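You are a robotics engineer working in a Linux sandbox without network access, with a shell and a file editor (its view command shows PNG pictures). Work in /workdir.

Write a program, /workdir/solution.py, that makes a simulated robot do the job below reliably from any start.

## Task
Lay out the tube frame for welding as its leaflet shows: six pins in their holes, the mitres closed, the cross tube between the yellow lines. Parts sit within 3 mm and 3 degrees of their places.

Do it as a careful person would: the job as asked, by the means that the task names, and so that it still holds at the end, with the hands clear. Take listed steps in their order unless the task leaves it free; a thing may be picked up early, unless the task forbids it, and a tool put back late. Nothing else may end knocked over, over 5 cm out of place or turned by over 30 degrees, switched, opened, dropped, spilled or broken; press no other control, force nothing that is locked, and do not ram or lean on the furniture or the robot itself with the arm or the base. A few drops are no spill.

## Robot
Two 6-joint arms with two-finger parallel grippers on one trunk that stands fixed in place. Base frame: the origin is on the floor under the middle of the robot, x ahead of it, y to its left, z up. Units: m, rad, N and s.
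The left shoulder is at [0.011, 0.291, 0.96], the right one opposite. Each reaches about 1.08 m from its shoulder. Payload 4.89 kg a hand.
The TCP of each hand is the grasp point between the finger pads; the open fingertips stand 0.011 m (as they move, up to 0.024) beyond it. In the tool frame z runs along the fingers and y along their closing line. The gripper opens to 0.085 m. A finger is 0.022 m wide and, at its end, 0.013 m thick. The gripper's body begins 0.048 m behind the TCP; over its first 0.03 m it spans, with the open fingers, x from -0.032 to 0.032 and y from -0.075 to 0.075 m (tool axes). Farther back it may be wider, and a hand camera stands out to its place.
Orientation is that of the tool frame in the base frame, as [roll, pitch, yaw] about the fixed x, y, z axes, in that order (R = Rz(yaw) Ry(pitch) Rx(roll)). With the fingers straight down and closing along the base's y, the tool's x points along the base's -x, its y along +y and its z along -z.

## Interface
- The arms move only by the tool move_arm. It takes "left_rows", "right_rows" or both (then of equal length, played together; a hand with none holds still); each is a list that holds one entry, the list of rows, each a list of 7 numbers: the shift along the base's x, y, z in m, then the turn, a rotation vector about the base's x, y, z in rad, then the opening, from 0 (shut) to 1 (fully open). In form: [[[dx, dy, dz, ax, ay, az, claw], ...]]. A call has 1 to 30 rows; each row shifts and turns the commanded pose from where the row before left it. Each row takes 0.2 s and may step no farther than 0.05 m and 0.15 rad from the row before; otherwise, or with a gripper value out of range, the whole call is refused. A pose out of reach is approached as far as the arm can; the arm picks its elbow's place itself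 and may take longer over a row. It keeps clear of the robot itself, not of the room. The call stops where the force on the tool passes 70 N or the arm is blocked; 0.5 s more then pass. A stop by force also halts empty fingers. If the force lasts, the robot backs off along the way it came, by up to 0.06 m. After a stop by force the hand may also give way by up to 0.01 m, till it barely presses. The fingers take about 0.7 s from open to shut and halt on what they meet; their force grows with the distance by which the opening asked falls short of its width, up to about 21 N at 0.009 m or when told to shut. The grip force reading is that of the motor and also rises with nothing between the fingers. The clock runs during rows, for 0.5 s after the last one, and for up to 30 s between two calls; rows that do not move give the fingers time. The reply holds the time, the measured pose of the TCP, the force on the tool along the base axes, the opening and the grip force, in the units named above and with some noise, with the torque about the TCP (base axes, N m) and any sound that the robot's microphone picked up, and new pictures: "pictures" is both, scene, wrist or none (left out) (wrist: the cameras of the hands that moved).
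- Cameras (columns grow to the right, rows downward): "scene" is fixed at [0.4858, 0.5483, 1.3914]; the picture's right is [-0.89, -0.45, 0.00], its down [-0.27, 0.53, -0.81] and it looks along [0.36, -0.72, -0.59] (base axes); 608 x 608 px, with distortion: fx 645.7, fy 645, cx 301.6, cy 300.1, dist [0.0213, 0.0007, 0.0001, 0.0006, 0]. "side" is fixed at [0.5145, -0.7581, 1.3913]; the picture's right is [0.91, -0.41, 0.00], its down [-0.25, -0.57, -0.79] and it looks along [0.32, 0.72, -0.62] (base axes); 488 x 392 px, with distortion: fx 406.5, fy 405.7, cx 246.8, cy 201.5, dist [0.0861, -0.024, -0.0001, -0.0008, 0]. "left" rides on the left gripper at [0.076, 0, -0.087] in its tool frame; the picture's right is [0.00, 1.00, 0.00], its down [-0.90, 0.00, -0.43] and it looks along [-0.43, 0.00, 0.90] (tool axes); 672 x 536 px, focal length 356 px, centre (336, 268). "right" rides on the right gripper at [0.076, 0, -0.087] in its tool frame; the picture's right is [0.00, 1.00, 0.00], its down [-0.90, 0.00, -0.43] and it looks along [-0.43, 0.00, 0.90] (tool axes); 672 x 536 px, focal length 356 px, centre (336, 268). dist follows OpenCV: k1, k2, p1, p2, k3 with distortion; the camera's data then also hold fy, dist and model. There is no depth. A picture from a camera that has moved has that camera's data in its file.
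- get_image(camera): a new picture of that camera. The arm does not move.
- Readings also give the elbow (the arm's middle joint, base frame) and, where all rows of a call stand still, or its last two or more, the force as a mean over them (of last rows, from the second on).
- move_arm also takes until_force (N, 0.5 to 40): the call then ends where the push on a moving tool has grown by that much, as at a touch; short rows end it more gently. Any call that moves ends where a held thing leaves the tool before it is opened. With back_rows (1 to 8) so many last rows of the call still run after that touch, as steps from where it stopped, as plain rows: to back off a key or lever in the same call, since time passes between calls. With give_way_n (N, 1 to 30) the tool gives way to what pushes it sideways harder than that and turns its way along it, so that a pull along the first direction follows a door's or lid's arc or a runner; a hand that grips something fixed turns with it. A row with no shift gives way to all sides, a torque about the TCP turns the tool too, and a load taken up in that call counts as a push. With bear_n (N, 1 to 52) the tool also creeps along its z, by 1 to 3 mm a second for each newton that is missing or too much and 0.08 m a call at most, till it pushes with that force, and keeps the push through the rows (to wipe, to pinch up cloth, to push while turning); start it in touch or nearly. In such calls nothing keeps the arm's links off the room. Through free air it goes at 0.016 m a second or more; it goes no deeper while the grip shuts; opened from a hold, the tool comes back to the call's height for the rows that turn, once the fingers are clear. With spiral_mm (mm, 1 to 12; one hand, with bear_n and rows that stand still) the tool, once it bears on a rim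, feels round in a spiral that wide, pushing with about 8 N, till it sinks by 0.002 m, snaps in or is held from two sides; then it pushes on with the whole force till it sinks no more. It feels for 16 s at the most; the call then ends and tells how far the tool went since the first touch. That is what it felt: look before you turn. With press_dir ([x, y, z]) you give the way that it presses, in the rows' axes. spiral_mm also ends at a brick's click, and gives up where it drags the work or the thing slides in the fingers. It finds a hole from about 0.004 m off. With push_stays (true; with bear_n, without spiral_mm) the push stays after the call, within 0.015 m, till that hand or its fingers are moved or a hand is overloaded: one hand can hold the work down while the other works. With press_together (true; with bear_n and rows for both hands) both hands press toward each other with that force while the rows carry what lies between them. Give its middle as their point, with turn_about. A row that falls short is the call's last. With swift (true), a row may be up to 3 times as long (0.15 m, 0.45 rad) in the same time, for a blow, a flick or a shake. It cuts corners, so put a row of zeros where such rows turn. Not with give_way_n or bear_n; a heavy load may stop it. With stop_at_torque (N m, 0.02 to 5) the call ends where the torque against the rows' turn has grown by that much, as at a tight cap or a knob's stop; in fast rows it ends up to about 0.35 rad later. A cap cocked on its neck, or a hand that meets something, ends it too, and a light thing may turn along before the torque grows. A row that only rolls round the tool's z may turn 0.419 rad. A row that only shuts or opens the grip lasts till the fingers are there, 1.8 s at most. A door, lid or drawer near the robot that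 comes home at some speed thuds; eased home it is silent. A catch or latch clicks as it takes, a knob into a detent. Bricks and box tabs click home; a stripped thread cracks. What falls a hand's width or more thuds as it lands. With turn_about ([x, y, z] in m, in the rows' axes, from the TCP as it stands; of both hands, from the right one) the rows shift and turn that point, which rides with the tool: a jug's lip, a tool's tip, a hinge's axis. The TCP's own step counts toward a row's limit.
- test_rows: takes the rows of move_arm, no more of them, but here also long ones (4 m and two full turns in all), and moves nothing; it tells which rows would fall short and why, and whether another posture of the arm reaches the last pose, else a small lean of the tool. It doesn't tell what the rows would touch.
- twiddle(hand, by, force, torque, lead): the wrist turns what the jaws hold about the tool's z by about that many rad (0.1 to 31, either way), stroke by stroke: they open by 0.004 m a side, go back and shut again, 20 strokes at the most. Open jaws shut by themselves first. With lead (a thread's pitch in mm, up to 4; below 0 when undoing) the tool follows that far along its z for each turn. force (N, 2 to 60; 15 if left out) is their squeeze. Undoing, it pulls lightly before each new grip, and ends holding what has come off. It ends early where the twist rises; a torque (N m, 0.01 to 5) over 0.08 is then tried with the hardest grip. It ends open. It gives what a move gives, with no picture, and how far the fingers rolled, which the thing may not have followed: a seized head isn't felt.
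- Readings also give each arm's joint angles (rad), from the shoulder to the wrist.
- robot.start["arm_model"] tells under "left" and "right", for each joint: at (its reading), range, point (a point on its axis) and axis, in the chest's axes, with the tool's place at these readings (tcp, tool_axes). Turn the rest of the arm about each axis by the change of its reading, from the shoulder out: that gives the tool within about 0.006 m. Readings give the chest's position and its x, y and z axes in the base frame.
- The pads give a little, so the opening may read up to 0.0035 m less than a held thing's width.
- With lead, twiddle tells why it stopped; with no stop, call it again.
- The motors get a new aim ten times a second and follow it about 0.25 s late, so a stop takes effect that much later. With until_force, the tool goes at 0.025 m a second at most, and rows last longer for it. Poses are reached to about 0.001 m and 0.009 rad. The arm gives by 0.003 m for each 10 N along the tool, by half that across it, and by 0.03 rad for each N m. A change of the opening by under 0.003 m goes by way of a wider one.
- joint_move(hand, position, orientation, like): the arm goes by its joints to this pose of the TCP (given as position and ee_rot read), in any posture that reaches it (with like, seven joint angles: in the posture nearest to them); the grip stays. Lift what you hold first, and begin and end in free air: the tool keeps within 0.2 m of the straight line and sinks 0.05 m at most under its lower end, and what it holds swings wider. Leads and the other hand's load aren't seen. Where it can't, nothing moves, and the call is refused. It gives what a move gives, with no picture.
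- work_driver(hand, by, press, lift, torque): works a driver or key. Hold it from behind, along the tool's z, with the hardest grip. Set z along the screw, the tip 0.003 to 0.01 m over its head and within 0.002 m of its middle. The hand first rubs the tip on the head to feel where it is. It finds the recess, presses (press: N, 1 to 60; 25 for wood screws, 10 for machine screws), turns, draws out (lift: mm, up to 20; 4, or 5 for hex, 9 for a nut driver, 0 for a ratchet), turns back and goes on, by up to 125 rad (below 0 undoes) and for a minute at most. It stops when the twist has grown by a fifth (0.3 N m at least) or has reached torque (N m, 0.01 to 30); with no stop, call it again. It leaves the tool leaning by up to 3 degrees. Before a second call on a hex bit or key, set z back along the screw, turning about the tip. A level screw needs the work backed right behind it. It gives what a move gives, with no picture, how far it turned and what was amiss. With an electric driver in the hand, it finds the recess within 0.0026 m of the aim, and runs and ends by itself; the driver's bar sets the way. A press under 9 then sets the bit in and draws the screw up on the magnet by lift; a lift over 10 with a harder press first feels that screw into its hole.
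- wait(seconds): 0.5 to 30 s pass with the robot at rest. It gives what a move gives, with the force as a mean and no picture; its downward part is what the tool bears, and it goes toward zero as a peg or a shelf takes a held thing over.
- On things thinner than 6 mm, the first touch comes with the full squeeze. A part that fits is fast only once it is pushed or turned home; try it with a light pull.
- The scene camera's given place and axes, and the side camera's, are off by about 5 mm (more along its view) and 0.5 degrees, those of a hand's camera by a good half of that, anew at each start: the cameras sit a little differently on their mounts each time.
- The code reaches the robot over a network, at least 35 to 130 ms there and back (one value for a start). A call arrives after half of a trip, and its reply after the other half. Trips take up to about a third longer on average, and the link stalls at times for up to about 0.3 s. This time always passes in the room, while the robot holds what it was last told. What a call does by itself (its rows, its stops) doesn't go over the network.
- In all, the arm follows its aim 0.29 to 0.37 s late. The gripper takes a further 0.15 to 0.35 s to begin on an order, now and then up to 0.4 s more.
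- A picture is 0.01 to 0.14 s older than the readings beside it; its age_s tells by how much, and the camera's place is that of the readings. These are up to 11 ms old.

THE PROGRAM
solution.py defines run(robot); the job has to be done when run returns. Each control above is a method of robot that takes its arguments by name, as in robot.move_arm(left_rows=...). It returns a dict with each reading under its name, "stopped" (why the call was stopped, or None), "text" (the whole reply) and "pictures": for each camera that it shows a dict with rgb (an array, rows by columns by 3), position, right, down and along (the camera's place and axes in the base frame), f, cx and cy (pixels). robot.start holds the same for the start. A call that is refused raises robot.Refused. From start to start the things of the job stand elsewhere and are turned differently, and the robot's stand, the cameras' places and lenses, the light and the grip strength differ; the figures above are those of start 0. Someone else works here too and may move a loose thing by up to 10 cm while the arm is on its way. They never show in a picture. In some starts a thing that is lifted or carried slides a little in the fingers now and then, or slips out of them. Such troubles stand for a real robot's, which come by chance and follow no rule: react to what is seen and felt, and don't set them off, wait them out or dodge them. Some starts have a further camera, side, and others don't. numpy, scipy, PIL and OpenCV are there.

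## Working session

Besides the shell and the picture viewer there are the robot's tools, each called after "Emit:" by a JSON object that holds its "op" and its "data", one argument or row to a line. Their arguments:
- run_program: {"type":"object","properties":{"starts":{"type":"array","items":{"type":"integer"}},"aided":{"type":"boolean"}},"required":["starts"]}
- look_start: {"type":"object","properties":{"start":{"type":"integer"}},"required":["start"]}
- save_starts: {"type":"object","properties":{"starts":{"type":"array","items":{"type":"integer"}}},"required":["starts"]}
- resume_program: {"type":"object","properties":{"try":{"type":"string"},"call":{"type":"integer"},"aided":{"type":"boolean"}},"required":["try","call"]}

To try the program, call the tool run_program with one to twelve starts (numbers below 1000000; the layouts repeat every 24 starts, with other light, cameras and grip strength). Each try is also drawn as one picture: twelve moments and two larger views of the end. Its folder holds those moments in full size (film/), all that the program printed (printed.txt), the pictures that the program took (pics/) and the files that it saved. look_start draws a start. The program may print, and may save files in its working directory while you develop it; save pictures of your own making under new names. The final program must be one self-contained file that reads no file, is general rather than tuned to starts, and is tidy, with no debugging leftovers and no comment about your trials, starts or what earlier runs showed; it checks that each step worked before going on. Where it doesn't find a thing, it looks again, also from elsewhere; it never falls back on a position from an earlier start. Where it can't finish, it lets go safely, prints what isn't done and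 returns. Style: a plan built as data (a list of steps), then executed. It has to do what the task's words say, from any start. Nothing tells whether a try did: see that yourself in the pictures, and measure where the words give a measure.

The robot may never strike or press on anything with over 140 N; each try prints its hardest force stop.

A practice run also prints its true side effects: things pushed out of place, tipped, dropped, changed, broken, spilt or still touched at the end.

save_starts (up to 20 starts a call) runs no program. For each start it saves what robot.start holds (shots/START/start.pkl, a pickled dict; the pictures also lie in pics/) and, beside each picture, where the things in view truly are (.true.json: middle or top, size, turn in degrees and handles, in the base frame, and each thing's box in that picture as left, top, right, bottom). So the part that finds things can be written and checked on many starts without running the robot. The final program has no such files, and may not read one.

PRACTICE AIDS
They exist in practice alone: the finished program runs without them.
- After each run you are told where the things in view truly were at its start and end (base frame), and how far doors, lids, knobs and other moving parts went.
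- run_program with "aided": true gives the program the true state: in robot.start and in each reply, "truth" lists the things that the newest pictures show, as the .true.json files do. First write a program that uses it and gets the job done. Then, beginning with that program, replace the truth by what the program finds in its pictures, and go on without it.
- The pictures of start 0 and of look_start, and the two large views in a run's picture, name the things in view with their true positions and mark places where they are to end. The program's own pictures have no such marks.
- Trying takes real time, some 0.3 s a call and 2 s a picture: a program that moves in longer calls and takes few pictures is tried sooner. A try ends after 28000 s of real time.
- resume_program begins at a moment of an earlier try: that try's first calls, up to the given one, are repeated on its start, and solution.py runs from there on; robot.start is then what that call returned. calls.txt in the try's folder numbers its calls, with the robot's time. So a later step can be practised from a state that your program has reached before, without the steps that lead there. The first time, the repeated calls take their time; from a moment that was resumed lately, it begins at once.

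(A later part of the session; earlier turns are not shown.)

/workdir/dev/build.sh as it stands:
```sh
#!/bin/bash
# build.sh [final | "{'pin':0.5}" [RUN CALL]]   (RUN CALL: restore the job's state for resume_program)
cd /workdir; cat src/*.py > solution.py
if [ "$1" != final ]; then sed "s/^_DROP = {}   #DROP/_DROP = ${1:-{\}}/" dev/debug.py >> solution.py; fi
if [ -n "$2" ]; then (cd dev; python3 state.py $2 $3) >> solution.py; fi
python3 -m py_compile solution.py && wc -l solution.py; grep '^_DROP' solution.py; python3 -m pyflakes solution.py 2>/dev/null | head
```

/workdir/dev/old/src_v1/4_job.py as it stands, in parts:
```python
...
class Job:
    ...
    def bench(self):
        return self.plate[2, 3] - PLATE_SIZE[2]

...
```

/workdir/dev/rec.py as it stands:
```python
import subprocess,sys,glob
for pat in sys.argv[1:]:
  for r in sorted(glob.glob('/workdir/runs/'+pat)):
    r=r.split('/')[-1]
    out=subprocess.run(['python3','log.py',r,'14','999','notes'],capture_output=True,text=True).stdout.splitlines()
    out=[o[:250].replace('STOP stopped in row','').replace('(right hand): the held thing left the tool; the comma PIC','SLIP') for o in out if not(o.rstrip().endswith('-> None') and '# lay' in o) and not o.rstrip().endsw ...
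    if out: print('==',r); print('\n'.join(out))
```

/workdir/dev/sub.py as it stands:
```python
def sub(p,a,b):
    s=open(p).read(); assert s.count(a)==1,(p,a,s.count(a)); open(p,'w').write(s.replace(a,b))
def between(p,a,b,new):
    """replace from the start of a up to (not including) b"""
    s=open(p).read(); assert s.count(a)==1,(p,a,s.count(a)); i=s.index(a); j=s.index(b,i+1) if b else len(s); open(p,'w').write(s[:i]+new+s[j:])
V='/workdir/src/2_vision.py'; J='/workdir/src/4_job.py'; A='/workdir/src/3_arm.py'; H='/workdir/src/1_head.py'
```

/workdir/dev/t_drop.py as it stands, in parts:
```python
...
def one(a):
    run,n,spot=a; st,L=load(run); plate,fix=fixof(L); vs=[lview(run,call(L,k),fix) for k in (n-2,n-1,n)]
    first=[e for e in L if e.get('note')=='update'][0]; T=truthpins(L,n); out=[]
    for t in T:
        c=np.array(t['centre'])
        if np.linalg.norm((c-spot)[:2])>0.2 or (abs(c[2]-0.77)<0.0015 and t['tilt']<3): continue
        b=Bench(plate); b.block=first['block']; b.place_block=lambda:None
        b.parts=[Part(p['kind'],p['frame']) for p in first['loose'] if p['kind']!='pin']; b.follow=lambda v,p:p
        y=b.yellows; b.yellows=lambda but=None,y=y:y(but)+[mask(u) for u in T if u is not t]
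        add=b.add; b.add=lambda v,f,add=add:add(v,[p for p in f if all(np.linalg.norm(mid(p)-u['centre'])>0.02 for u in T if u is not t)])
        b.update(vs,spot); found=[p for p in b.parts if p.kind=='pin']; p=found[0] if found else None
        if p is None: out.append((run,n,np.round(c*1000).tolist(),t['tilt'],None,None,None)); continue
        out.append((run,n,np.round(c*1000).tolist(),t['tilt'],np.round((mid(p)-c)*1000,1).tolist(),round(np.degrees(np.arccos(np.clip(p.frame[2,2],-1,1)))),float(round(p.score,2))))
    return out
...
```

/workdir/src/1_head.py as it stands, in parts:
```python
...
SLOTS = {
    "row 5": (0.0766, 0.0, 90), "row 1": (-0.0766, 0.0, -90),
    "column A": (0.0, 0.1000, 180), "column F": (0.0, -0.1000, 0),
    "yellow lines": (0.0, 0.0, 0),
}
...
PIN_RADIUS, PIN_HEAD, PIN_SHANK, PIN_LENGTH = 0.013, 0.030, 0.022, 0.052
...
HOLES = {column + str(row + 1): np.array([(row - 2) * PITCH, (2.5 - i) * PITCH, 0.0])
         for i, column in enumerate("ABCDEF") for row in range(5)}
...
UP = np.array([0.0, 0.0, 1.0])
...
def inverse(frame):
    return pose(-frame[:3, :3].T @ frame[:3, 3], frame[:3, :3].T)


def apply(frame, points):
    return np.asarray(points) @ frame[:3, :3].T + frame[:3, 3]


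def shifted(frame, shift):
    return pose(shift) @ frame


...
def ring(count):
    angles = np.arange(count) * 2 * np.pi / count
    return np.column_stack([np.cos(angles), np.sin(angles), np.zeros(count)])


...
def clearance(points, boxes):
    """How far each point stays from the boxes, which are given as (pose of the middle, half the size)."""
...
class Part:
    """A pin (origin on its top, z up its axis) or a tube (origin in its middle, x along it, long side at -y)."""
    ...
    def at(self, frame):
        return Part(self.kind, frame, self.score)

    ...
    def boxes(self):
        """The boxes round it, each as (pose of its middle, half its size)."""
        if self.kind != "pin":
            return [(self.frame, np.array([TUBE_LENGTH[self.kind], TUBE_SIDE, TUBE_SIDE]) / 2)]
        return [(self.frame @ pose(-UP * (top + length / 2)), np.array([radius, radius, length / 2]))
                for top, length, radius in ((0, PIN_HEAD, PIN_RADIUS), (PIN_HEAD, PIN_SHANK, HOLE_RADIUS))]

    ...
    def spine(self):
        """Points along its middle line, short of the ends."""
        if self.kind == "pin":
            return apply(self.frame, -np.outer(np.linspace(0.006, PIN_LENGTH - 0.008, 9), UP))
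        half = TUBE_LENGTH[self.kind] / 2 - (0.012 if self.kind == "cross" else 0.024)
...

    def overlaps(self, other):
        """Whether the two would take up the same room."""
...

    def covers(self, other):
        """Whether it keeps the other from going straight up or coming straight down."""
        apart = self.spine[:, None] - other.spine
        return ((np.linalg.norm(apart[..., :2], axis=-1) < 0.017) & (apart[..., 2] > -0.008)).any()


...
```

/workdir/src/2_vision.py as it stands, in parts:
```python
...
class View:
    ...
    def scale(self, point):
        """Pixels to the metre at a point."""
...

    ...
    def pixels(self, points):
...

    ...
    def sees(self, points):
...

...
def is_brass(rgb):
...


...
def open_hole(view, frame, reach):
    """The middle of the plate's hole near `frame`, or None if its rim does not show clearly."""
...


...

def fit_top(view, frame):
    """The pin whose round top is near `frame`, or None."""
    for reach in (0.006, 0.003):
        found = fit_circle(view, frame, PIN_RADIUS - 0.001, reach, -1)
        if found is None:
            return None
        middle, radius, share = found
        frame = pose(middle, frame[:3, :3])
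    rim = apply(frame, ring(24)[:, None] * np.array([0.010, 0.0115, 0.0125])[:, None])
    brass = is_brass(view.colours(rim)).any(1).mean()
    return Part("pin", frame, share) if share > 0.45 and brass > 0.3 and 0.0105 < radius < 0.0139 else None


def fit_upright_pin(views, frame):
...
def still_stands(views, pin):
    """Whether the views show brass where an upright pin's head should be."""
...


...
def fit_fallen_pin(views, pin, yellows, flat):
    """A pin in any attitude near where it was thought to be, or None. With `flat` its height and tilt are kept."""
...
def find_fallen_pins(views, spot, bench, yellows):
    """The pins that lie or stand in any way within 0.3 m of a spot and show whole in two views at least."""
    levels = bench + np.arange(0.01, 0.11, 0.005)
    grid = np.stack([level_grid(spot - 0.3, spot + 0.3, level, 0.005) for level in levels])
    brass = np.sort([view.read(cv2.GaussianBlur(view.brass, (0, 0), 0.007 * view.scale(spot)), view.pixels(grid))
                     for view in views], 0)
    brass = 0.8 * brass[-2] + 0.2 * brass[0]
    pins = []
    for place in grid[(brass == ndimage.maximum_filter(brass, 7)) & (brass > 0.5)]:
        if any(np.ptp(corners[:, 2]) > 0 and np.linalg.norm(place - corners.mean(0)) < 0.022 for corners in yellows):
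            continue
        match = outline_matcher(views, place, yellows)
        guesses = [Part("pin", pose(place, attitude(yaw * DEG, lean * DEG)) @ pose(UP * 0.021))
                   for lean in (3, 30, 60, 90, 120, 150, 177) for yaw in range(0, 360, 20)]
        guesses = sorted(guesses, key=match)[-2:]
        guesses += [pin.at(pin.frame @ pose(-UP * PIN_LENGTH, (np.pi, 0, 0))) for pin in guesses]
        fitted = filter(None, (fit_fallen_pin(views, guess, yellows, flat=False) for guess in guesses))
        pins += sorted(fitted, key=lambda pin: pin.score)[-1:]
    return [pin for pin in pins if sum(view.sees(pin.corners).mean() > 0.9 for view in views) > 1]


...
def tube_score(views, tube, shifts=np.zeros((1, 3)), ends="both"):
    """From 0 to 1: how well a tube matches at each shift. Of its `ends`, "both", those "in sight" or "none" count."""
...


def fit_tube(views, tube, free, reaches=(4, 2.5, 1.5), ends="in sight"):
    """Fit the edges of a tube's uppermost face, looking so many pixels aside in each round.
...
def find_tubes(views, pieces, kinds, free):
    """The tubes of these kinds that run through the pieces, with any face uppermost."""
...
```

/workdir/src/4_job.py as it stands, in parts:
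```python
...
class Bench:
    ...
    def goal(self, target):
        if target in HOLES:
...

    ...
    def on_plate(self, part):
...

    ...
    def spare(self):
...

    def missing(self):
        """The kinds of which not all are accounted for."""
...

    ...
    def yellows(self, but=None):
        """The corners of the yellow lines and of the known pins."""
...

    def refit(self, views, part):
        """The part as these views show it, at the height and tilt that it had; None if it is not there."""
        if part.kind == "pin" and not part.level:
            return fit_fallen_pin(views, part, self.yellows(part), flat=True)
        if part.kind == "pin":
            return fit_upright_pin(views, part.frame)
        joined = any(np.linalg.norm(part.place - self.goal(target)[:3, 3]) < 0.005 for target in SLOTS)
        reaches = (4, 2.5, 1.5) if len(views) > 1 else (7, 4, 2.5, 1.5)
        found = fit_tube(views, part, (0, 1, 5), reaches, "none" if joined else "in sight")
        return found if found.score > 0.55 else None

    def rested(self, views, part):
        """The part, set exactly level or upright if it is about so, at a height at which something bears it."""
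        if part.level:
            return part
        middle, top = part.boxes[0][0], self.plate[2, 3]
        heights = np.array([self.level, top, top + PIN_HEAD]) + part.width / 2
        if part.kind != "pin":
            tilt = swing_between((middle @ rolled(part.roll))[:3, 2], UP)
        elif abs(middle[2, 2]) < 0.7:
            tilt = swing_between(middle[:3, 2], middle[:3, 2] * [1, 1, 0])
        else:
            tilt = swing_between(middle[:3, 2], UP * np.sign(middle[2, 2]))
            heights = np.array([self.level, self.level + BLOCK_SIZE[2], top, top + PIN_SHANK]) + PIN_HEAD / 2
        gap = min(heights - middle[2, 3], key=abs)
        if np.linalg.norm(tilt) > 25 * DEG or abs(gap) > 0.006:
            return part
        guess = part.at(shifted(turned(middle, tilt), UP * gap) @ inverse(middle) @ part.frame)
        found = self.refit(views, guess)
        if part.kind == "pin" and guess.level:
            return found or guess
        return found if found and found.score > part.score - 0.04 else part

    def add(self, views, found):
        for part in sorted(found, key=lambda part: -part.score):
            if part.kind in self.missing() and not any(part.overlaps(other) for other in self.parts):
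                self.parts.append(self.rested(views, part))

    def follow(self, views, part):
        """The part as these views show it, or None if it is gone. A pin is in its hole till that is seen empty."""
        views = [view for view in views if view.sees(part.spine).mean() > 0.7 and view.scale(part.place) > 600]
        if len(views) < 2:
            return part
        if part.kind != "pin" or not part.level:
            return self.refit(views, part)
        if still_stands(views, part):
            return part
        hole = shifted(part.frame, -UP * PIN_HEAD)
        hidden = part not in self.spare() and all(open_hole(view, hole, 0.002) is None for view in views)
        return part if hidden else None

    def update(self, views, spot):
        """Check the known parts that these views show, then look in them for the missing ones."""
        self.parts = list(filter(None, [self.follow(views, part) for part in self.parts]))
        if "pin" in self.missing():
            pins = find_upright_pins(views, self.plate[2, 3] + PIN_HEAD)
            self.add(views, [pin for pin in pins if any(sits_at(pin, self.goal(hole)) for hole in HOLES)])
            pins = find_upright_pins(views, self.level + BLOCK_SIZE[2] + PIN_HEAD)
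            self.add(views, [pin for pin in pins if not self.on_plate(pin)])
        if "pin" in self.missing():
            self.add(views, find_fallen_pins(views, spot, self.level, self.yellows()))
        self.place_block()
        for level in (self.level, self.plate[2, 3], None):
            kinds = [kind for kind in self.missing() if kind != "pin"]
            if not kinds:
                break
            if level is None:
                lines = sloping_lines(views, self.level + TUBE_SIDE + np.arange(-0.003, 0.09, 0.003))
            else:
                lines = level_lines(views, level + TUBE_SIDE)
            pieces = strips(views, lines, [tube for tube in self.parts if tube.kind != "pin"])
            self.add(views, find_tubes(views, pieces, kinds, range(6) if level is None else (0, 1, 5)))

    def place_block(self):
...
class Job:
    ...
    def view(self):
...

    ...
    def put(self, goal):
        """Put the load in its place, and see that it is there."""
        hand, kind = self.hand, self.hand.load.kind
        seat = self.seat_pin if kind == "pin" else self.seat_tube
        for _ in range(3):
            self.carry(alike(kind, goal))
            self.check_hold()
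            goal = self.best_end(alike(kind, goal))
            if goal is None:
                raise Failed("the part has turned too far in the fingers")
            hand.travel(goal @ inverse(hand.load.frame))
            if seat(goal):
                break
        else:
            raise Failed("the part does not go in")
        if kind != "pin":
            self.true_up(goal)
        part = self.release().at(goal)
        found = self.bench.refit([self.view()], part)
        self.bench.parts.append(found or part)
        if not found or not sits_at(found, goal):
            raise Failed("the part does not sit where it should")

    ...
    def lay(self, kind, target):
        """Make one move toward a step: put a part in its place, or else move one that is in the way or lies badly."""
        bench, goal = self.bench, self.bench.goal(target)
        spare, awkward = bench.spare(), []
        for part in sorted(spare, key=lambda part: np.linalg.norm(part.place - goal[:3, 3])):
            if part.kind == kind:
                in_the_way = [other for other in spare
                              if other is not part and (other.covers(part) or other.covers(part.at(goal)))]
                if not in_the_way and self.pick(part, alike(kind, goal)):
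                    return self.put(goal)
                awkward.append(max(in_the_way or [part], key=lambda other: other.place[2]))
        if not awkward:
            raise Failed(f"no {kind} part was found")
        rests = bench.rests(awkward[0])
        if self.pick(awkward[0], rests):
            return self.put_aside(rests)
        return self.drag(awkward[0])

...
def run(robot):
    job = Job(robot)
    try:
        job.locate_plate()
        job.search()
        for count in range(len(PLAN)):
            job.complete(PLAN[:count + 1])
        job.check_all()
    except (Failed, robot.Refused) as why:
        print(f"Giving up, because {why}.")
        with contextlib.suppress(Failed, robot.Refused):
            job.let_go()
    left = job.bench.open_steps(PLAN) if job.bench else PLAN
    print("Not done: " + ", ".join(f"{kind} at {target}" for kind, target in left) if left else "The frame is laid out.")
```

```bash
cd /workdir/dev; cp -r ../src old/src_ctx6; cat > e.py <<'EOF'
from sub import *
sub(V,'''    brass = is_brass(view.colours(rim)).any(1).mean()
    return Part("pin", frame, share) if share > 0.45 and brass > 0.3 and 0.0105 < radius < 0.0139 else None
''','''    brass = is_brass(view.colours(rim)).any(1).mean()
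    fits = share > 0.45 and brass > 0.3 and 0.0105 < radius < 0.0139
    return Part("pin", frame, share) if fits and is_plain(view, frame) else None
''')
sub(V,'''def fit_top(view, frame):
''','''def is_plain(view, frame):
    """Whether a round face is even in colour. That of a pin on its head has the shank in its middle."""
    points = apply(frame, ring(24)[:, None] * np.arange(0.001, 0.0096, 0.0005)[:, None])
    colours = view.colours(points)[view.sees(points)]
    if len(colours) < 50:
        return False
    dark, bright = np.percentile(colours, (5, 90), axis=0)
    return dark[0] > 0.5 * bright[0] or dark[2] > 0.15 * bright[2]


def fit_top(view, frame):
''')
sub(V,'''        fitted = filter(None, (fit_fallen_pin(views, guess, yellows, flat=False) for guess in guesses))
        pins += sorted(fitted, key=lambda pin: pin.score)[-1:]
''','''        pins += filter(None, (fit_fallen_pin(views, guess, yellows, flat=False) for guess in guesses))
''')
sub(V,'''    """The pins that lie or stand in any way within 0.3 m of a spot and show whole in two views at least."""''',
'''    """The likely poses of pins, in any attitude, that are within 0.3 m of a spot and show whole in two views."""''')
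sub(H,'''        """Whether it keeps the other from going straight up or coming straight down."""
        apart = self.spine[:, None] - other.spine
        return ((np.linalg.norm(apart[..., :2], axis=-1) < 0.017) & (apart[..., 2] > -0.008)).any()
''','''        """Whether it keeps the other from going straight up."""
        apart = self.spine[:, None] - other.spine
        return ((np.linalg.norm(apart[..., :2], axis=-1) < 0.017) & (apart[..., 2] > -0.008)).any()

    def crowds(self, other):
        """Whether it is in or near the way by which the other, being level, comes straight down."""
        frame, half = other.boxes[0]
        return clearance(self.spine, [(shifted(frame, UP * 0.1), half + UP * 0.1)]).min() < 0.035
''')
sub(J,'other.covers(part.at(goal))','other.crowds(part.at(goal))')
between(J,'''        joined = any(''','''    def rested(''','''        joined = any(np.linalg.norm(part.place - self.goal(target)[:3, 3]) < 0.005 for target in SLOTS)
        found = fit_tube(views, part, (0, 1, 5), (4, 2.5, 1.5) if len(views) > 1 else (7, 4, 2.5, 1.5))
        if self.on_plate(part):
            found.score = max(found.score, tube_score(views, found, ends="none")[0] - (0 if joined else 0.15))
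        return found if found.score > 0.55 else None

''')
between(J,'''        if part.kind == "pin" and guess.level:''','''    def update(''','''        if part.kind == "pin" and guess.level:
            return part.at(found.frame) if found else Part("pin", guess.frame, part.score - 0.1)
        return part.at(found.frame) if found and found.score > part.score - 0.04 else part

    def borne(self, pin):
        """Whether a pin that is on end stands on top of the bench or the plate, or else has its tip in a hole."""
        tip = apply(inverse(self.plate) @ pin.frame, -UP * PIN_LENGTH)
        in_hole = tip[2] < 0 and any(np.linalg.norm((tip - hole)[:2]) < 0.004 for hole in HOLES.values())
        ground = self.plate[2, 3] if self.on_plate(pin) else self.level
        return abs(pin.frame[2, 2]) < 0.8 or in_hole or pin.bottom > ground - 0.005

    def add(self, found):
        for part in sorted(found, key=lambda part: -part.score):
            if part.kind in self.missing() and not any(part.overlaps(other) for other in self.parts):
                self.parts.append(part)

    def follow(self, views, part):
        """The part as these views show it, or None if it is gone. A pin is in its hole till that is seen empty."""
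        views = [view for view in views if view.sees(part.spine).mean() > 0.7 and view.scale(part.place) > 600]
        if len(views) < 2:
            return part
        if part.kind != "pin" or not part.level:
            found = self.refit(views, part)
            same = found and all(abs(view.pixels(found.corners) - view.pixels(part.corners)).max() < 2 for view in views)
            return part if same and part not in self.spare() else found
        if still_stands(views, part):
            return part
        hole = shifted(part.frame, -UP * PIN_HEAD)
        hidden = part not in self.spare() and all(open_hole(view, hole, 0.002) is None for view in views)
        return part if hidden else None

''')
sub(J,'self.add(views, [pin for pin in pins if any(','self.add([pin for pin in pins if any(')
sub(J,'self.add(views, [pin for pin in pins if not','self.add([pin for pin in pins if not')
sub(J,'''            self.add(views, find_fallen_pins(views, spot, self.level, self.yellows()))
''','''            pins = [self.rested(views, pin) for pin in find_fallen_pins(views, spot, self.level, self.yellows())]
            self.add(filter(self.borne, pins))
''')
sub(J,'''            self.add(views, find_tubes(views, pieces, kinds, range(6) if level is None else (0, 1, 5)))
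''','''            tubes = find_tubes(views, pieces, kinds, range(6) if level is None else (0, 1, 5))
            self.add([self.rested(views, tube) for tube in tubes])
''')
sub(J,'''        self.bench.parts.append(found or part)
''','''        if found or kind != "pin":
            self.bench.parts.append(found or part)
''')
sub(J,'''    print("Not done: " + ", ".join(f"{kind} at {target}" for kind, target in left) if left else "The frame is laid out.")''',
'''    names = ", ".join(f"{kind} at {target}" for kind, target in left)
    print(f"Not done: {names}." if left else "The frame is laid out.")''')
sub('t_drop.py','add=b.add; b.add=lambda v,f,add=add:add(v,[p','add=b.add; b.add=lambda f,add=add:add([p')
EOF
python3 e.py; awk 'length>120{print FILENAME": "FNR}' ../src/*.py; ./build.sh; time python3 t_drop.py
```

```text
../src/4_job.py: 219
1519 solution.py
_DROP = {}
021_start32 89 [864.0, -33.0, 808.0] 0 None None None
021_start33 78 [906.0, -106.0, 753.0] 90 None None None
021_start34 65 [753.0, -384.0, 763.0] 118 [0.2, 0.6, -0.1] 126 0.92
021_start34 77 [809.0, 139.0, 795.0] 90 None None None
021_start35 95 [886.0, -188.0, 753.0] 90 None None None
021_start36 77 [791.0, -64.0, 808.0] 0 None None None
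021_start37 40 [808.0, 23.0, 808.0] 0 None None None
72 of 79 standing ok: [(0, 0.89), (0, 0.87), (0, 0.89), (0, 0.87), (0, 0.9), (0, 0.94), (0, 0.93), (0, 0.9), (0, 0.9), (0, 0.93), (180, 0.89), (0, 0.88), (0, 0.87), (0, 0.87), (180, 0.87), (0, 0.87), (180, 0.79), (0, 0.87), (0, 0.92), (0, 0.87), (0, 0.88)] 247
real	4m8.399s
user	7m28.154s
sys	0m4.861s
```

```bash
cd /workdir/dev; cat > e.py <<'EOF'
from sub import *
sub(J,'''            same = found and all(abs(view.pixels(found.corners) - view.pixels(part.corners)).max() < 2 for view in views)
            return part if same and part not in self.spare() else found
''','''            if found is None or part in self.spare():
                return found
            moved = max(np.abs(view.pixels(found.corners) - view.pixels(part.corners)).max() for view in views)
            return found if moved > 2 else part
''')
EOF
python3 e.py; awk 'length>120{print FILENAME": "FNR}' ../src/*.py; ./build.sh "{'pin':0.35,'long':0.5,'short':0.5,'cross':0.5}"
```

```text
1521 solution.py
_DROP = {'pin':0.35,'long':0.5,'short':0.5,'cross':0.5}
```

Emit:
{"op": "run_program", "data": {
  "starts": [25,26,27,31,40,41,42,43],
  "aided": true
}}

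```text
start 25: the program ran to its end; ended at 1258 s after 481 calls; force stops 0; side effects: none; picture: runs/022_start25/film.png
truly, at the start (base frame, m): locating pin middle [0.916, -0.255, 0.77], turned -87.0 degrees; locating pin middle [0.919, -0.309, 0.77], turned -87.0 degrees; locating pin middle [0.922, -0.363, 0.77], turned -87.0 degrees; locating pin middle [0.925, -0.417, 0.77], turned -87.0 degrees; locating pin middle [0.928, -0.471, 0.77], turned -87.0 degrees; locating pin middle [0.931, -0.524, 0.77], turned -87.0 degrees; long mitred tube middle [0.726, -0.223, 0.75], turned -175.0 degrees; short mitred tube middle [0.708, -0.299, 0.75], turned 168.0 degrees; short mitred tube middle [0.745, -0.422, 0.75], turned -3.0 degrees; long mitred tube middle [0.756, -0.516, 0.75], turned -167.0 degrees; cross tube middle [0.77, -0.372, 0.75], turned -1.0 degrees
truly, at the end (base frame, m): locating pin middle [0.836, 0.11, 0.786], turned 156.0 degrees; locating pin middle [0.686, 0.06, 0.786], turned -57.0 degrees; locating pin middle [0.886, 0.06, 0.786], turned -20.0 degrees; locating pin middle [0.686, -0.09, 0.786], turned -57.0 degrees; locating pin middle [0.886, -0.09, 0.786], turned 86.0 degrees; locating pin middle [0.736, -0.14, 0.786], turned -57.0 degrees; long mitred tube middle [0.863, -0.015, 0.792], turned 90.0 degrees; short mitred tube middle [0.786, 0.085, 0.792], turned -180.0 degrees; short mitred tube middle [0.786, -0.115, 0.792], turned 0.0 degrees; long mitred tube middle [0.709, -0.015, 0.792], turned 90.0 degrees; cross tube middle [0.785, -0.015, 0.792], turned 0.0 degrees; new roll middle [0.766, 0.305, 0.758], turned -90.0 degrees; leaflet middle [1.115, -0.195, 0.873], turned -94.0 degrees; roll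 board middle [0.801, 0.305, 0.75], turned -90.0 degrees; black pin block middle [0.923, -0.392, 0.753], turned -87.0 degrees; new roll middle [0.846, 0.305, 0.758], turned -90.0 degrees
Looking again, because the part slipped out of the fingers.
Looking again, because the part slipped out of the fingers.
Looking again, because the part slipped out of the fingers.
Looking again, because the part slipped out of the fingers.
Looking again, because the part slipped out of the fingers.
Looking again, because the fingers met something on their way down.
Looking again, because the part slipped out of the fingers.
Looking again, because the part slipped out of the fingers.
Looking again, because the part is no longer where it was.
Looking again, because the part slipped out of the fingers.
The frame is laid out.

start 26: the program ran to its end; ended at 999 s after 403 calls; force stops 0; side effects: none; picture: runs/022_start26/film.png
truly, at the start (base frame, m): locating pin middle [0.904, -0.154, 0.77], turned -82.0 degrees; locating pin middle [0.911, -0.208, 0.77], turned -82.0 degrees; locating pin middle [0.919, -0.261, 0.77], turned -82.0 degrees; locating pin middle [0.926, -0.315, 0.77], turned -82.0 degrees; locating pin middle [0.933, -0.368, 0.77], turned -82.0 degrees; locating pin middle [0.941, -0.422, 0.77], turned -82.0 degrees; long mitred tube middle [0.752, -0.149, 0.75], turned 168.0 degrees; short mitred tube middle [0.718, -0.215, 0.75], turned -180.0 degrees; short mitred tube middle [0.714, -0.34, 0.75], turned -3.0 degrees; long mitred tube middle [0.736, -0.41, 0.75], turned 13.0 degrees; cross tube middle [0.736, -0.283, 0.75], turned -12.0 degrees
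truly, at the end (base frame, m): locating pin middle [0.686, 0.16, 0.786], turned -59.0 degrees; locating pin middle [0.686, 0.01, 0.786], turned -125.0 degrees; locating pin middle [0.886, 0.01, 0.786], turned 81.0 degrees; locating pin middle [0.736, -0.04, 0.786], turned -56.0 degrees; locating pin middle [0.836, 0.21, 0.786], turned 2.0 degrees; locating pin middle [0.886, 0.16, 0.786], turned -47.0 degrees; long mitred tube middle [0.863, 0.085, 0.792], turned 90.0 degrees; short mitred tube middle [0.786, 0.185, 0.792], turned 180.0 degrees; short mitred tube middle [0.787, -0.015, 0.792], turned 0.0 degrees; long mitred tube middle [0.709, 0.085, 0.792], turned -90.0 degrees; cross tube middle [0.786, 0.085, 0.792], turned 0.0 degrees; new roll middle [0.766, 0.405, 0.758], turned -90.0 degrees; black pin block middle [0.923, -0.288, 0.753], turned -83.0 degrees; roll board middle [0.801, 0.405, 0.75], turned -90.0 degrees; new roll middle [0.846, 0.405, 0.758], turned -90.0 degrees
Looking again, because the part slipped out of the fingers.
Looking again, because the part slipped out of the fingers.
Looking again, because the part slipped out of the fingers.
Looking again, because the part slipped out of the fingers.
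Looking again, because the part slipped out of the fingers.
Looking again, because the part slipped out of the fingers.
Looking again, because the part slipped out of the fingers.
The frame is laid out.

start 27: the program ran to its end; ended at 1016 s after 422 calls; force stops 0; side effects: none; picture: runs/022_start27/film.png
truly, at the start (base frame, m): locating pin middle [0.953, -0.119, 0.77], turned -89.0 degrees; locating pin middle [0.954, -0.173, 0.77], turned -89.0 degrees; locating pin middle [0.955, -0.227, 0.77], turned -89.0 degrees; locating pin middle [0.957, -0.281, 0.77], turned -89.0 degrees; locating pin middle [0.958, -0.335, 0.77], turned -89.0 degrees; locating pin middle [0.959, -0.389, 0.77], turned -89.0 degrees; long mitred tube middle [0.729, -0.123, 0.75], turned -176.0 degrees; short mitred tube middle [0.763, -0.203, 0.75], turned -178.0 degrees; short mitred tube middle [0.745, -0.333, 0.75], turned 2.0 degrees; long mitred tube middle [0.778, -0.379, 0.75], turned -4.0 degrees; cross tube middle [0.813, -0.27, 0.75], turned 169.0 degrees
truly, at the end (base frame, m): locating pin middle [0.886, 0.01, 0.786], turned 135.0 degrees; locating pin middle [0.686, 0.16, 0.786], turned -59.0 degrees; locating pin middle [0.686, 0.01, 0.786], turned -79.0 degrees; locating pin middle [0.736, -0.04, 0.786], turned -68.0 degrees; locating pin middle [0.836, 0.21, 0.786], turned -44.0 degrees; locating pin middle [0.886, 0.16, 0.786], turned -59.0 degrees; long mitred tube middle [0.863, 0.085, 0.792], turned 90.0 degrees; short mitred tube middle [0.786, 0.185, 0.792], turned 180.0 degrees; short mitred tube middle [0.786, -0.015, 0.792], turned 0.0 degrees; long mitred tube middle [0.709, 0.085, 0.792], turned -90.0 degrees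; cross tube middle [0.786, 0.085, 0.792], turned 0.0 degrees; new roll middle [0.766, 0.405, 0.758], turned -90.0 degrees; black pin block middle [0.956, -0.254, 0.753], turned -89.0 degrees; roll board middle [0.801, 0.405, 0.75], turned -90.0 degrees; new roll middle [0.846, 0.405, 0.758], turned -90.0 degrees
Looking again, because the part slipped out of the fingers.
Looking again, because the part slipped out of the fingers.
Looking again, because the part slipped out of the fingers.
Looking again, because the part slipped out of the fingers.
The frame is laid out.

start 31: the program ran to its end; ended at 1013 s after 396 calls; force stops 0; side effects: none; picture: runs/022_start31/film.png
truly, at the start (base frame, m): locating pin middle [0.94, -0.175, 0.77], turned -92.0 degrees; locating pin middle [0.938, -0.229, 0.77], turned -92.0 degrees; locating pin middle [0.936, -0.283, 0.77], turned -92.0 degrees; locating pin middle [0.934, -0.337, 0.77], turned -92.0 degrees; locating pin middle [0.931, -0.391, 0.77], turned -92.0 degrees; locating pin middle [0.929, -0.445, 0.77], turned -92.0 degrees; long mitred tube middle [0.748, -0.169, 0.75], turned 168.0 degrees; short mitred tube middle [0.775, -0.242, 0.75], turned 178.0 degrees; short mitred tube middle [0.724, -0.363, 0.75], turned 3.0 degrees; long mitred tube middle [0.773, -0.433, 0.75], turned -6.0 degrees; cross tube middle [0.76, -0.299, 0.75], turned -13.0 degrees; new roll middle [0.766, 0.355, 0.758], turned -90.0 degrees; roll board middle [0.801, 0.355, 0.75], turned -90.0 degrees; new roll middle [0.846, 0.355, 0.758], turned -90.0 degrees; black pin block middle [0.935, -0.31, 0.753], turned -92.0 degrees
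truly, at the end (base frame, m): locating pin middle [0.686, 0.11, 0.786], turned -72.0 degrees; locating pin middle [0.686, -0.04, 0.786], turned -72.0 degrees; locating pin middle [0.886, -0.04, 0.786], turned -71.0 degrees; locating pin middle [0.736, -0.09, 0.786], turned -72.0 degrees; locating pin middle [0.836, 0.16, 0.786], turned 81.0 degrees; locating pin middle [0.886, 0.11, 0.786], turned -43.0 degrees; long mitred tube middle [0.863, 0.035, 0.792], turned 90.0 degrees; short mitred tube middle [0.786, 0.135, 0.792], turned -180.0 degrees; short mitred tube middle [0.786, -0.065, 0.792], turned 0.0 degrees; long mitred tube middle [0.709, 0.035, 0.792], turned 90.0 degrees; cross tube middle [0.785, 0.035, 0.792], turned 0.0 degrees; black pin block middle [0.935, -0.311, 0.753], turned -92.0 degrees; leaflet middle [1.13, 0.007, 0.873], turned -92.0 degrees; new roll middle [0.766, 0.355, 0.758], turned -90.0 degrees; roll board middle [0.801, 0.355, 0.75], turned -90.0 degrees; new roll middle [0.846, 0.355, 0.758], turned -90.0 degrees
Looking again, because the part slipped out of the fingers.
Looking again, because the part slipped out of the fingers.
Looking again, because the part slipped out of the fingers.
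Looking again, because the part slipped out of the fingers.
Looking again, because the part slipped out of the fingers.
Looking again, because the part is no longer where it was.
The frame is laid out.

start 40: the program ran to its end; ended at 1032 s after 406 calls; force stops 0; side effects: none; picture: runs/022_start40/film.png
truly, at the start (base frame, m): locating pin middle [0.924, -0.131, 0.77], turned -86.0 degrees; locating pin middle [0.928, -0.184, 0.77], turned -86.0 degrees; locating pin middle [0.931, -0.238, 0.77], turned -86.0 degrees; locating pin middle [0.935, -0.292, 0.77], turned -86.0 degrees; locating pin middle [0.938, -0.346, 0.77], turned -86.0 degrees; locating pin middle [0.942, -0.4, 0.77], turned -86.0 degrees; long mitred tube middle [0.717, -0.142, 0.75], turned -166.0 degrees; short mitred tube middle [0.755, -0.22, 0.75], turned 178.0 degrees; short mitred tube middle [0.762, -0.315, 0.75], turned 0.0 degrees; long mitred tube middle [0.759, -0.393, 0.75], turned 14.0 degrees; cross tube middle [0.74, -0.261, 0.75], turned 1.0 degrees; new roll middle [0.766, 0.405, 0.758], turned -90.0 degrees
truly, at the end (base frame, m): locating pin middle [0.686, 0.16, 0.786], turned -66.0 degrees; locating pin middle [0.886, 0.16, 0.786], turned -86.0 degrees; locating pin middle [0.686, 0.01, 0.786], turned -66.0 degrees; locating pin middle [0.736, -0.04, 0.786], turned -67.0 degrees; locating pin middle [0.836, 0.21, 0.786], turned -7.0 degrees; locating pin middle [0.886, 0.01, 0.786], turned -56.0 degrees; long mitred tube middle [0.863, 0.086, 0.792], turned 90.0 degrees; short mitred tube middle [0.786, 0.186, 0.792], turned -180.0 degrees; short mitred tube middle [0.787, -0.015, 0.792], turned 0.0 degrees; long mitred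 tube middle [0.709, 0.085, 0.792], turned -90.0 degrees; cross tube middle [0.786, 0.085, 0.792], turned -180.0 degrees; leaflet middle [1.122, -0.04, 0.873], turned -97.0 degrees; black pin block middle [0.933, -0.266, 0.753], turned -86.0 degrees; new roll middle [0.766, 0.405, 0.758], turned -90.0 degrees; roll board middle [0.801, 0.405, 0.75], turned -90.0 degrees; new roll middle [0.846, 0.405, 0.758], turned -90.0 degrees
Looking again, because the part slipped out of the fingers.
Looking again, because the part slipped out of the fingers.
Looking again, because the part is no longer where it was.
Looking again, because the part slipped out of the fingers.
Looking again, because the part slipped out of the fingers.
Looking again, because the part slipped out of the fingers.
The frame is laid out.

start 41: the program ran to its end; ended at 864 s after 365 calls; force stops 0; side effects: none; picture: runs/022_start41/film.png
truly, at the start (base frame, m): locating pin middle [0.925, -0.133, 0.77], turned -79.0 degrees; locating pin middle [0.935, -0.186, 0.77], turned -79.0 degrees; locating pin middle [0.945, -0.239, 0.77], turned -79.0 degrees; locating pin middle [0.955, -0.292, 0.77], turned -79.0 degrees; locating pin middle [0.966, -0.345, 0.77], turned -79.0 degrees; locating pin middle [0.976, -0.398, 0.77], turned -79.0 degrees; long mitred tube middle [0.747, -0.139, 0.75], turned 169.0 degrees; short mitred tube middle [0.768, -0.203, 0.75], turned 178.0 degrees; short mitred tube middle [0.757, -0.319, 0.75], turned 2.0 degrees; long mitred tube middle [0.771, -0.371, 0.75], turned 2.0 degrees; cross tube middle [0.755, -0.252, 0.75], turned 175.0 degrees
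truly, at the end (base frame, m): locating pin middle [0.686, 0.16, 0.786], turned -59.0 degrees; locating pin middle [0.686, 0.01, 0.786], turned -60.0 degrees; locating pin middle [0.736, -0.04, 0.786], turned -60.0 degrees; locating pin middle [0.836, 0.21, 0.786], turned -10.0 degrees; locating pin middle [0.886, 0.16, 0.786], turned -18.0 degrees; locating pin middle [0.886, 0.01, 0.786], turned -48.0 degrees; long mitred tube middle [0.863, 0.086, 0.792], turned 90.0 degrees; short mitred tube middle [0.786, 0.185, 0.792], turned -180.0 degrees; short mitred tube middle [0.787, -0.014, 0.792], turned -1.0 degrees; long mitred tube middle [0.709, 0.085, 0.792], turned -90.0 degrees; cross tube middle [0.786, 0.085, 0.792], turned 0.0 degrees; new roll middle [0.766, 0.405, 0.758], turned -90.0 degrees; black pin block middle [0.95, -0.265, 0.753], turned -79.0 degrees; roll board middle [0.801, 0.405, 0.75], turned -90.0 degrees; leaflet middle [1.141, -0.051, 0.873], turned -84.0 degrees; new roll middle [0.846, 0.405, 0.758], turned -90.0 degrees
Looking again, because the part slipped out of the fingers.
Looking again, because the part slipped out of the fingers.
Looking again, because the part slipped out of the fingers.
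Looking again, because the part is no longer where it was.
Looking again, because the part slipped out of the fingers.
Looking again, because the part slipped out of the fingers.
The frame is laid out.

start 42: the program ran to its end; ended at 2009 s after 771 calls; force stops 0; side effects: none; picture: runs/022_start42/film.png
truly, at the start (base frame, m): locating pin middle [0.97, -0.114, 0.77], turned -97.0 degrees; locating pin middle [0.964, -0.168, 0.77], turned -97.0 degrees; locating pin middle [0.957, -0.222, 0.77], turned -97.0 degrees; locating pin middle [0.951, -0.275, 0.77], turned -97.0 degrees; locating pin middle [0.945, -0.329, 0.77], turned -97.0 degrees; locating pin middle [0.938, -0.382, 0.77], turned -97.0 degrees; long mitred tube middle [0.749, -0.174, 0.75], turned -180.0 degrees; short mitred tube middle [0.801, -0.223, 0.75], turned -179.0 degrees; short mitred tube middle [0.795, -0.357, 0.75], turned -2.0 degrees; long mitred tube middle [0.729, -0.429, 0.75], turned 2.0 degrees; cross tube middle [0.751, -0.289, 0.75], turned 14.0 degrees
truly, at the end (base frame, m): locating pin middle [0.686, 0.16, 0.786], turned -77.0 degrees; locating pin middle [0.686, 0.01, 0.786], turned -80.0 degrees; locating pin middle [0.736, -0.04, 0.786], turned -168.0 degrees; locating pin middle [0.886, 0.16, 0.786], turned -122.0 degrees; locating pin middle [0.836, 0.21, 0.786], turned -16.0 degrees; locating pin middle [0.886, 0.01, 0.786], turned -123.0 degrees; long mitred tube middle [0.863, 0.083, 0.792], turned 90.0 degrees; short mitred tube middle [0.682, 0.072, 0.817], turned -91.0 degrees; short mitred tube middle [0.786, -0.1, 0.75], turned -1.0 degrees; long mitred tube middle [0.709, 0.085, 0.792], turned -90.0 degrees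; cross tube middle [0.751, -0.289, 0.75], turned 14.0 degrees; black pin block middle [0.955, -0.249, 0.753], turned -97.0 degrees; leaflet middle [1.131, -0.016, 0.873], turned -95.0 degrees; new roll middle [0.766, 0.405, 0.758], turned -90.0 degrees
Looking again, because the part slipped out of the fingers.
Looking again, because the part slipped out of the fingers.
Looking again, because the part slipped out of the fingers.
Looking again, because the part slipped out of the fingers.
Looking again, because the part slipped out of the fingers.
Looking again, because the part slipped out of the fingers.
Looking again, because the part does not go in.
Looking again, because the part does not go in.
Looking again, because the part is no longer where it was.
Looking again, because the part slipped out of the fingers.
Looking again, because the part is no longer where it was.
Looking again, because the fingers cannot get at the part.
Giving up, because a step keeps going wrong.
Not done: short at column A, short at column F, cross at yellow lines.

start 43: the program ran to its end; ended at 855 s after 357 calls; force stops 0; side effects: none; picture: runs/022_start43/film.png
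truly, at the start (base frame, m): locating pin middle [0.927, -0.122, 0.77], turned -78.0 degrees; locating pin middle [0.938, -0.174, 0.77], turned -78.0 degrees; locating pin middle [0.949, -0.227, 0.77], turned -78.0 degrees; locating pin middle [0.96, -0.28, 0.77], turned -78.0 degrees; locating pin middle [0.971, -0.333, 0.77], turned -78.0 degrees; locating pin middle [0.982, -0.386, 0.77], turned -78.0 degrees; long mitred tube middle [0.752, -0.163, 0.75], turned -175.0 degrees; short mitred tube middle [0.787, -0.219, 0.75], turned 173.0 degrees; short mitred tube middle [0.767, -0.332, 0.75], turned -1.0 degrees; long mitred tube middle [0.727, -0.414, 0.75], turned -11.0 degrees; cross tube middle [0.761, -0.284, 0.75], turned 13.0 degrees
truly, at the end (base frame, m): locating pin middle [0.686, 0.16, 0.786], turned -58.0 degrees; locating pin middle [0.686, 0.01, 0.786], turned -56.0 degrees; locating pin middle [0.736, -0.04, 0.786], turned -79.0 degrees; locating pin middle [0.836, 0.21, 0.786], turned -8.0 degrees; locating pin middle [0.886, 0.16, 0.786], turned -20.0 degrees; locating pin middle [0.886, 0.01, 0.786], turned 167.0 degrees; long mitred tube middle [0.863, 0.085, 0.792], turned 90.0 degrees; short mitred tube middle [0.786, 0.185, 0.792], turned 180.0 degrees; short mitred tube middle [0.787, -0.015, 0.792], turned 0.0 degrees; long mitred tube middle [0.709, 0.085, 0.792], turned 90.0 degrees; cross tube middle [0.786, 0.086, 0.792], turned 180.0 degrees; new roll middle [0.766, 0.405, 0.758], turned -90.0 degrees; leaflet middle [1.131, -0.018, 0.873], turned -91.0 degrees; black pin block middle [0.954, -0.254, 0.753], turned -78.0 degrees; roll board middle [0.801, 0.405, 0.75], turned -90.0 degrees; new roll middle [0.846, 0.405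, 0.758], turned -90.0 degrees
Looking again, because the part slipped out of the fingers.
Looking again, because the part slipped out of the fingers.
Looking again, because the part slipped out of the fingers.
Looking again, because the part slipped out of the fingers.
The frame is laid out.
```

```bash
cd /workdir/dev; python3 rec.py '022_start42' | tail -n 70
```

```text
== 022_start42
53 156s carry/travel [755.6 -54.9 879.7] y188 l35 F[-0.3 0.0 0.1] o35.0 STOP DEV the held thing left the tool PIC
58   # update 3s n=11 gone:  new: pin[753.4 -125.6 752.8]h-157.1/t90.0(0.92)
83 229s carry/travel [916.2 -130.9 879.0] y253 l34 F[-0.1 0.0 -0.1] o34.7 STOP DEV the held thing left the tool PIC
89   # update 8s n=11 gone: short[793.8 -357.0 749.8]h-1.8/t0.0(0.81) new: short[795.5 -357.2 749.8]h-1.9/t0.0(0.87) pin[860.5 -158.7 752.8]h146.8/t90.0(0.92)
113 314s carry/travel [918.4 -184.9 879.0] y171 l34 F[-0.1 0.3 0.1] o34.9 STOP DEV the held thing left the tool PIC
118   # update 3s n=11 gone: short[801.2 -222.8 749.8]h-178.7/t0.0(0.86) new: short[801.0 -220.5 749.8]h-176.9/t0.0(0.76) pin[855.8 -260.8 748.1]h-76.2/t123.2(0.92)
127   # update 1s n=11 gone: pin[860.2 -158.6 752.8]h146.5/t90.0(0.92) new: pin[868.8 -152.2 752.8]h146.7/t90.0(0.92)
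127   # drag  -> None 
145   # update 5s n=11 gone:  new: pin[746.1 85.0 794.8]h-178.8/t90.0(0.94)
173 480s carry/travel [863.1 -193.0 879.3] y65 l-31 F[-0.0 0.1 0.1] o34.8 STOP DEV the held thing left the tool PIC
178   # update 6s n=11 gone:  new: pin[936.0 -174.3 752.8]h-26.7/t90.0(0.93)
197   # update 5s n=11 gone:  new: pin[695.0 85.4 794.8]h-179.7/t90.0(0.94)
221 616s carry/travel [862.5 78.9 878.8] y270 l24 F[0.3 0.2 -0.1] o28.4 STOP DEV the held thing left the tool PIC
227   # update 6s n=11 gone:  new: long[842.0 73.8 791.8]h89.3/t0.0(0.87)
304 793s carry/travel [783.3 89.9 880.0] y180 l18 F[0.1 0.1 0.2] o28.2 STOP DEV the held thing left the tool PIC
309   # update 8s n=11 gone: long[863.0 85.6 791.8]h89.9/t0.0(0.89) long[709.9 84.8 791.8]h-89.8/t0.0(0.91) new: long[713.6 86.5 791.8]h-89.7/t0.0(0.74) long[839.4 87.8 791.8]h75.5/t0.0(0.83) short[790.2 -29.0 791.8]h-23.7/t0.0(0.81)
329   # update 2s n=11 gone: long[839.4 87.8 791.8]h75.5/t0.0(0.83) new: long[838.3 86.3 791.8]h75.6/t0.0(0.78) short[755.1 -134.8 749.8]h0.1/t0.0(0.85)
452   # lay short column A -> Failed('the part does not go in') 
462   # update 13s n=11 gone: long[710.0 84.1 791.8]h-89.8/t0.0(0.82) new: long[710.5 80.8 791.8]h-90.1/t0.0(0.79) short[786.2 84.1 774.8]h-179.9/t104.0(0.58)
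470   # update 3s n=11 gone: long[863.2 84.6 791.8]h89.9/t0.0(0.87) long[710.5 80.8 791.8]h-90.1/t0.0(0.79) short[786.2 84.1 774.8]h-179.9/t104.0(0.58) new: long[862.6 83.2 791.8]h89.6/t0.0(0.82) long[710.5 82.5 791.8]h-90.2/t0.0(0.76) short[755.7 -1
470   # drag  -> None 
566   # lay short column A -> Failed('the part does not go in') 
576   # update 15s n=10 gone: long[709.6 82.9 791.8]h-89.9/t0.0(0.75) new: long[709.7 79.8 791.8]h-89.9/t0.0(0.75)
579   # update 2s n=11 gone:  new: short[754.7 -134.2 749.8]h-179.8/t0.0(0.80)
581   # lay long row 1 -> Failed('the part is no longer where it was') 
586   # update 5s n=11 gone:  new: long[709.4 108.1 791.8]h-89.9/t0.0(0.86)
659 1514s carry/travel [784.8 -14.2 881.9] y0 l5 F[-0.3 0.3 0.2] o28.4 STOP DEV the held thing left the tool PIC
664   # update 4s n=11 gone:  new: short[786.5 -99.3 749.8]h-1.1/t90.0(0.59)
665   # lay short column F -> Failed('the part is no longer where it was') 
670   # update 20s n=11 gone: short[785.9 184.8 791.8]h-179.8/t0.0(0.91) new: short[786.0 -99.5 749.8]h-1.2/t90.0(0.63) short[772.9 86.1 772.5]h174.7/t100.2(0.58)
670   # drag  -> Failed('the fingers cannot get at the part') 
670   # lay short column A -> Failed('the fingers cannot get at the part') 
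675   # update 19s n=9 gone: long[862.6 83.2 791.8]h89.6/t0.0(0.82) short[786.0 -99.5 749.8]h-1.2/t90.0(0.63) short[772.9 86.1 772.5]h174.7/t100.2(0.58) new: long[861.9 81.1 791.8]h89.7/t0.0(0.68)
678   # update 20s n=11 gone: long[861.9 81.1 791.8]h89.7/t0.0(0.68) new: long[861.4 82.8 791.8]h89.7/t0.0(0.71) short[785.3 -99.2 749.8]h179.0/t90.0(0.59) short[782.7 183.9 791.8]h0.2/t90.0(0.70)
697   # update 18s n=11 gone: short[785.3 -99.2 749.8]h179.0/t90.0(0.59) new: short[681.5 71.3 817.0]h-90.7/t88.3(0.73) short[784.8 84.9 773.6]h179.4/t88.0(0.61)
706   # update 20s n=11 gone: short[784.8 84.9 773.6]h179.4/t88.0(0.61) new: short[787.7 84.8 773.5]h179.7/t87.9(0.59)
706   # drag  -> None 
715   # drag  -> None 
724   # drag  -> None 
733   # drag  -> None 
742   # drag  -> None 
751   # drag  -> None 
760   # update 0s n=11 gone: short[787.5 86.1 773.6]h-179.5/t87.9(0.60) new: short[787.7 84.5 773.5]h179.5/t87.9(0.61)
760   # drag  -> None 
769   # drag  -> None 
```

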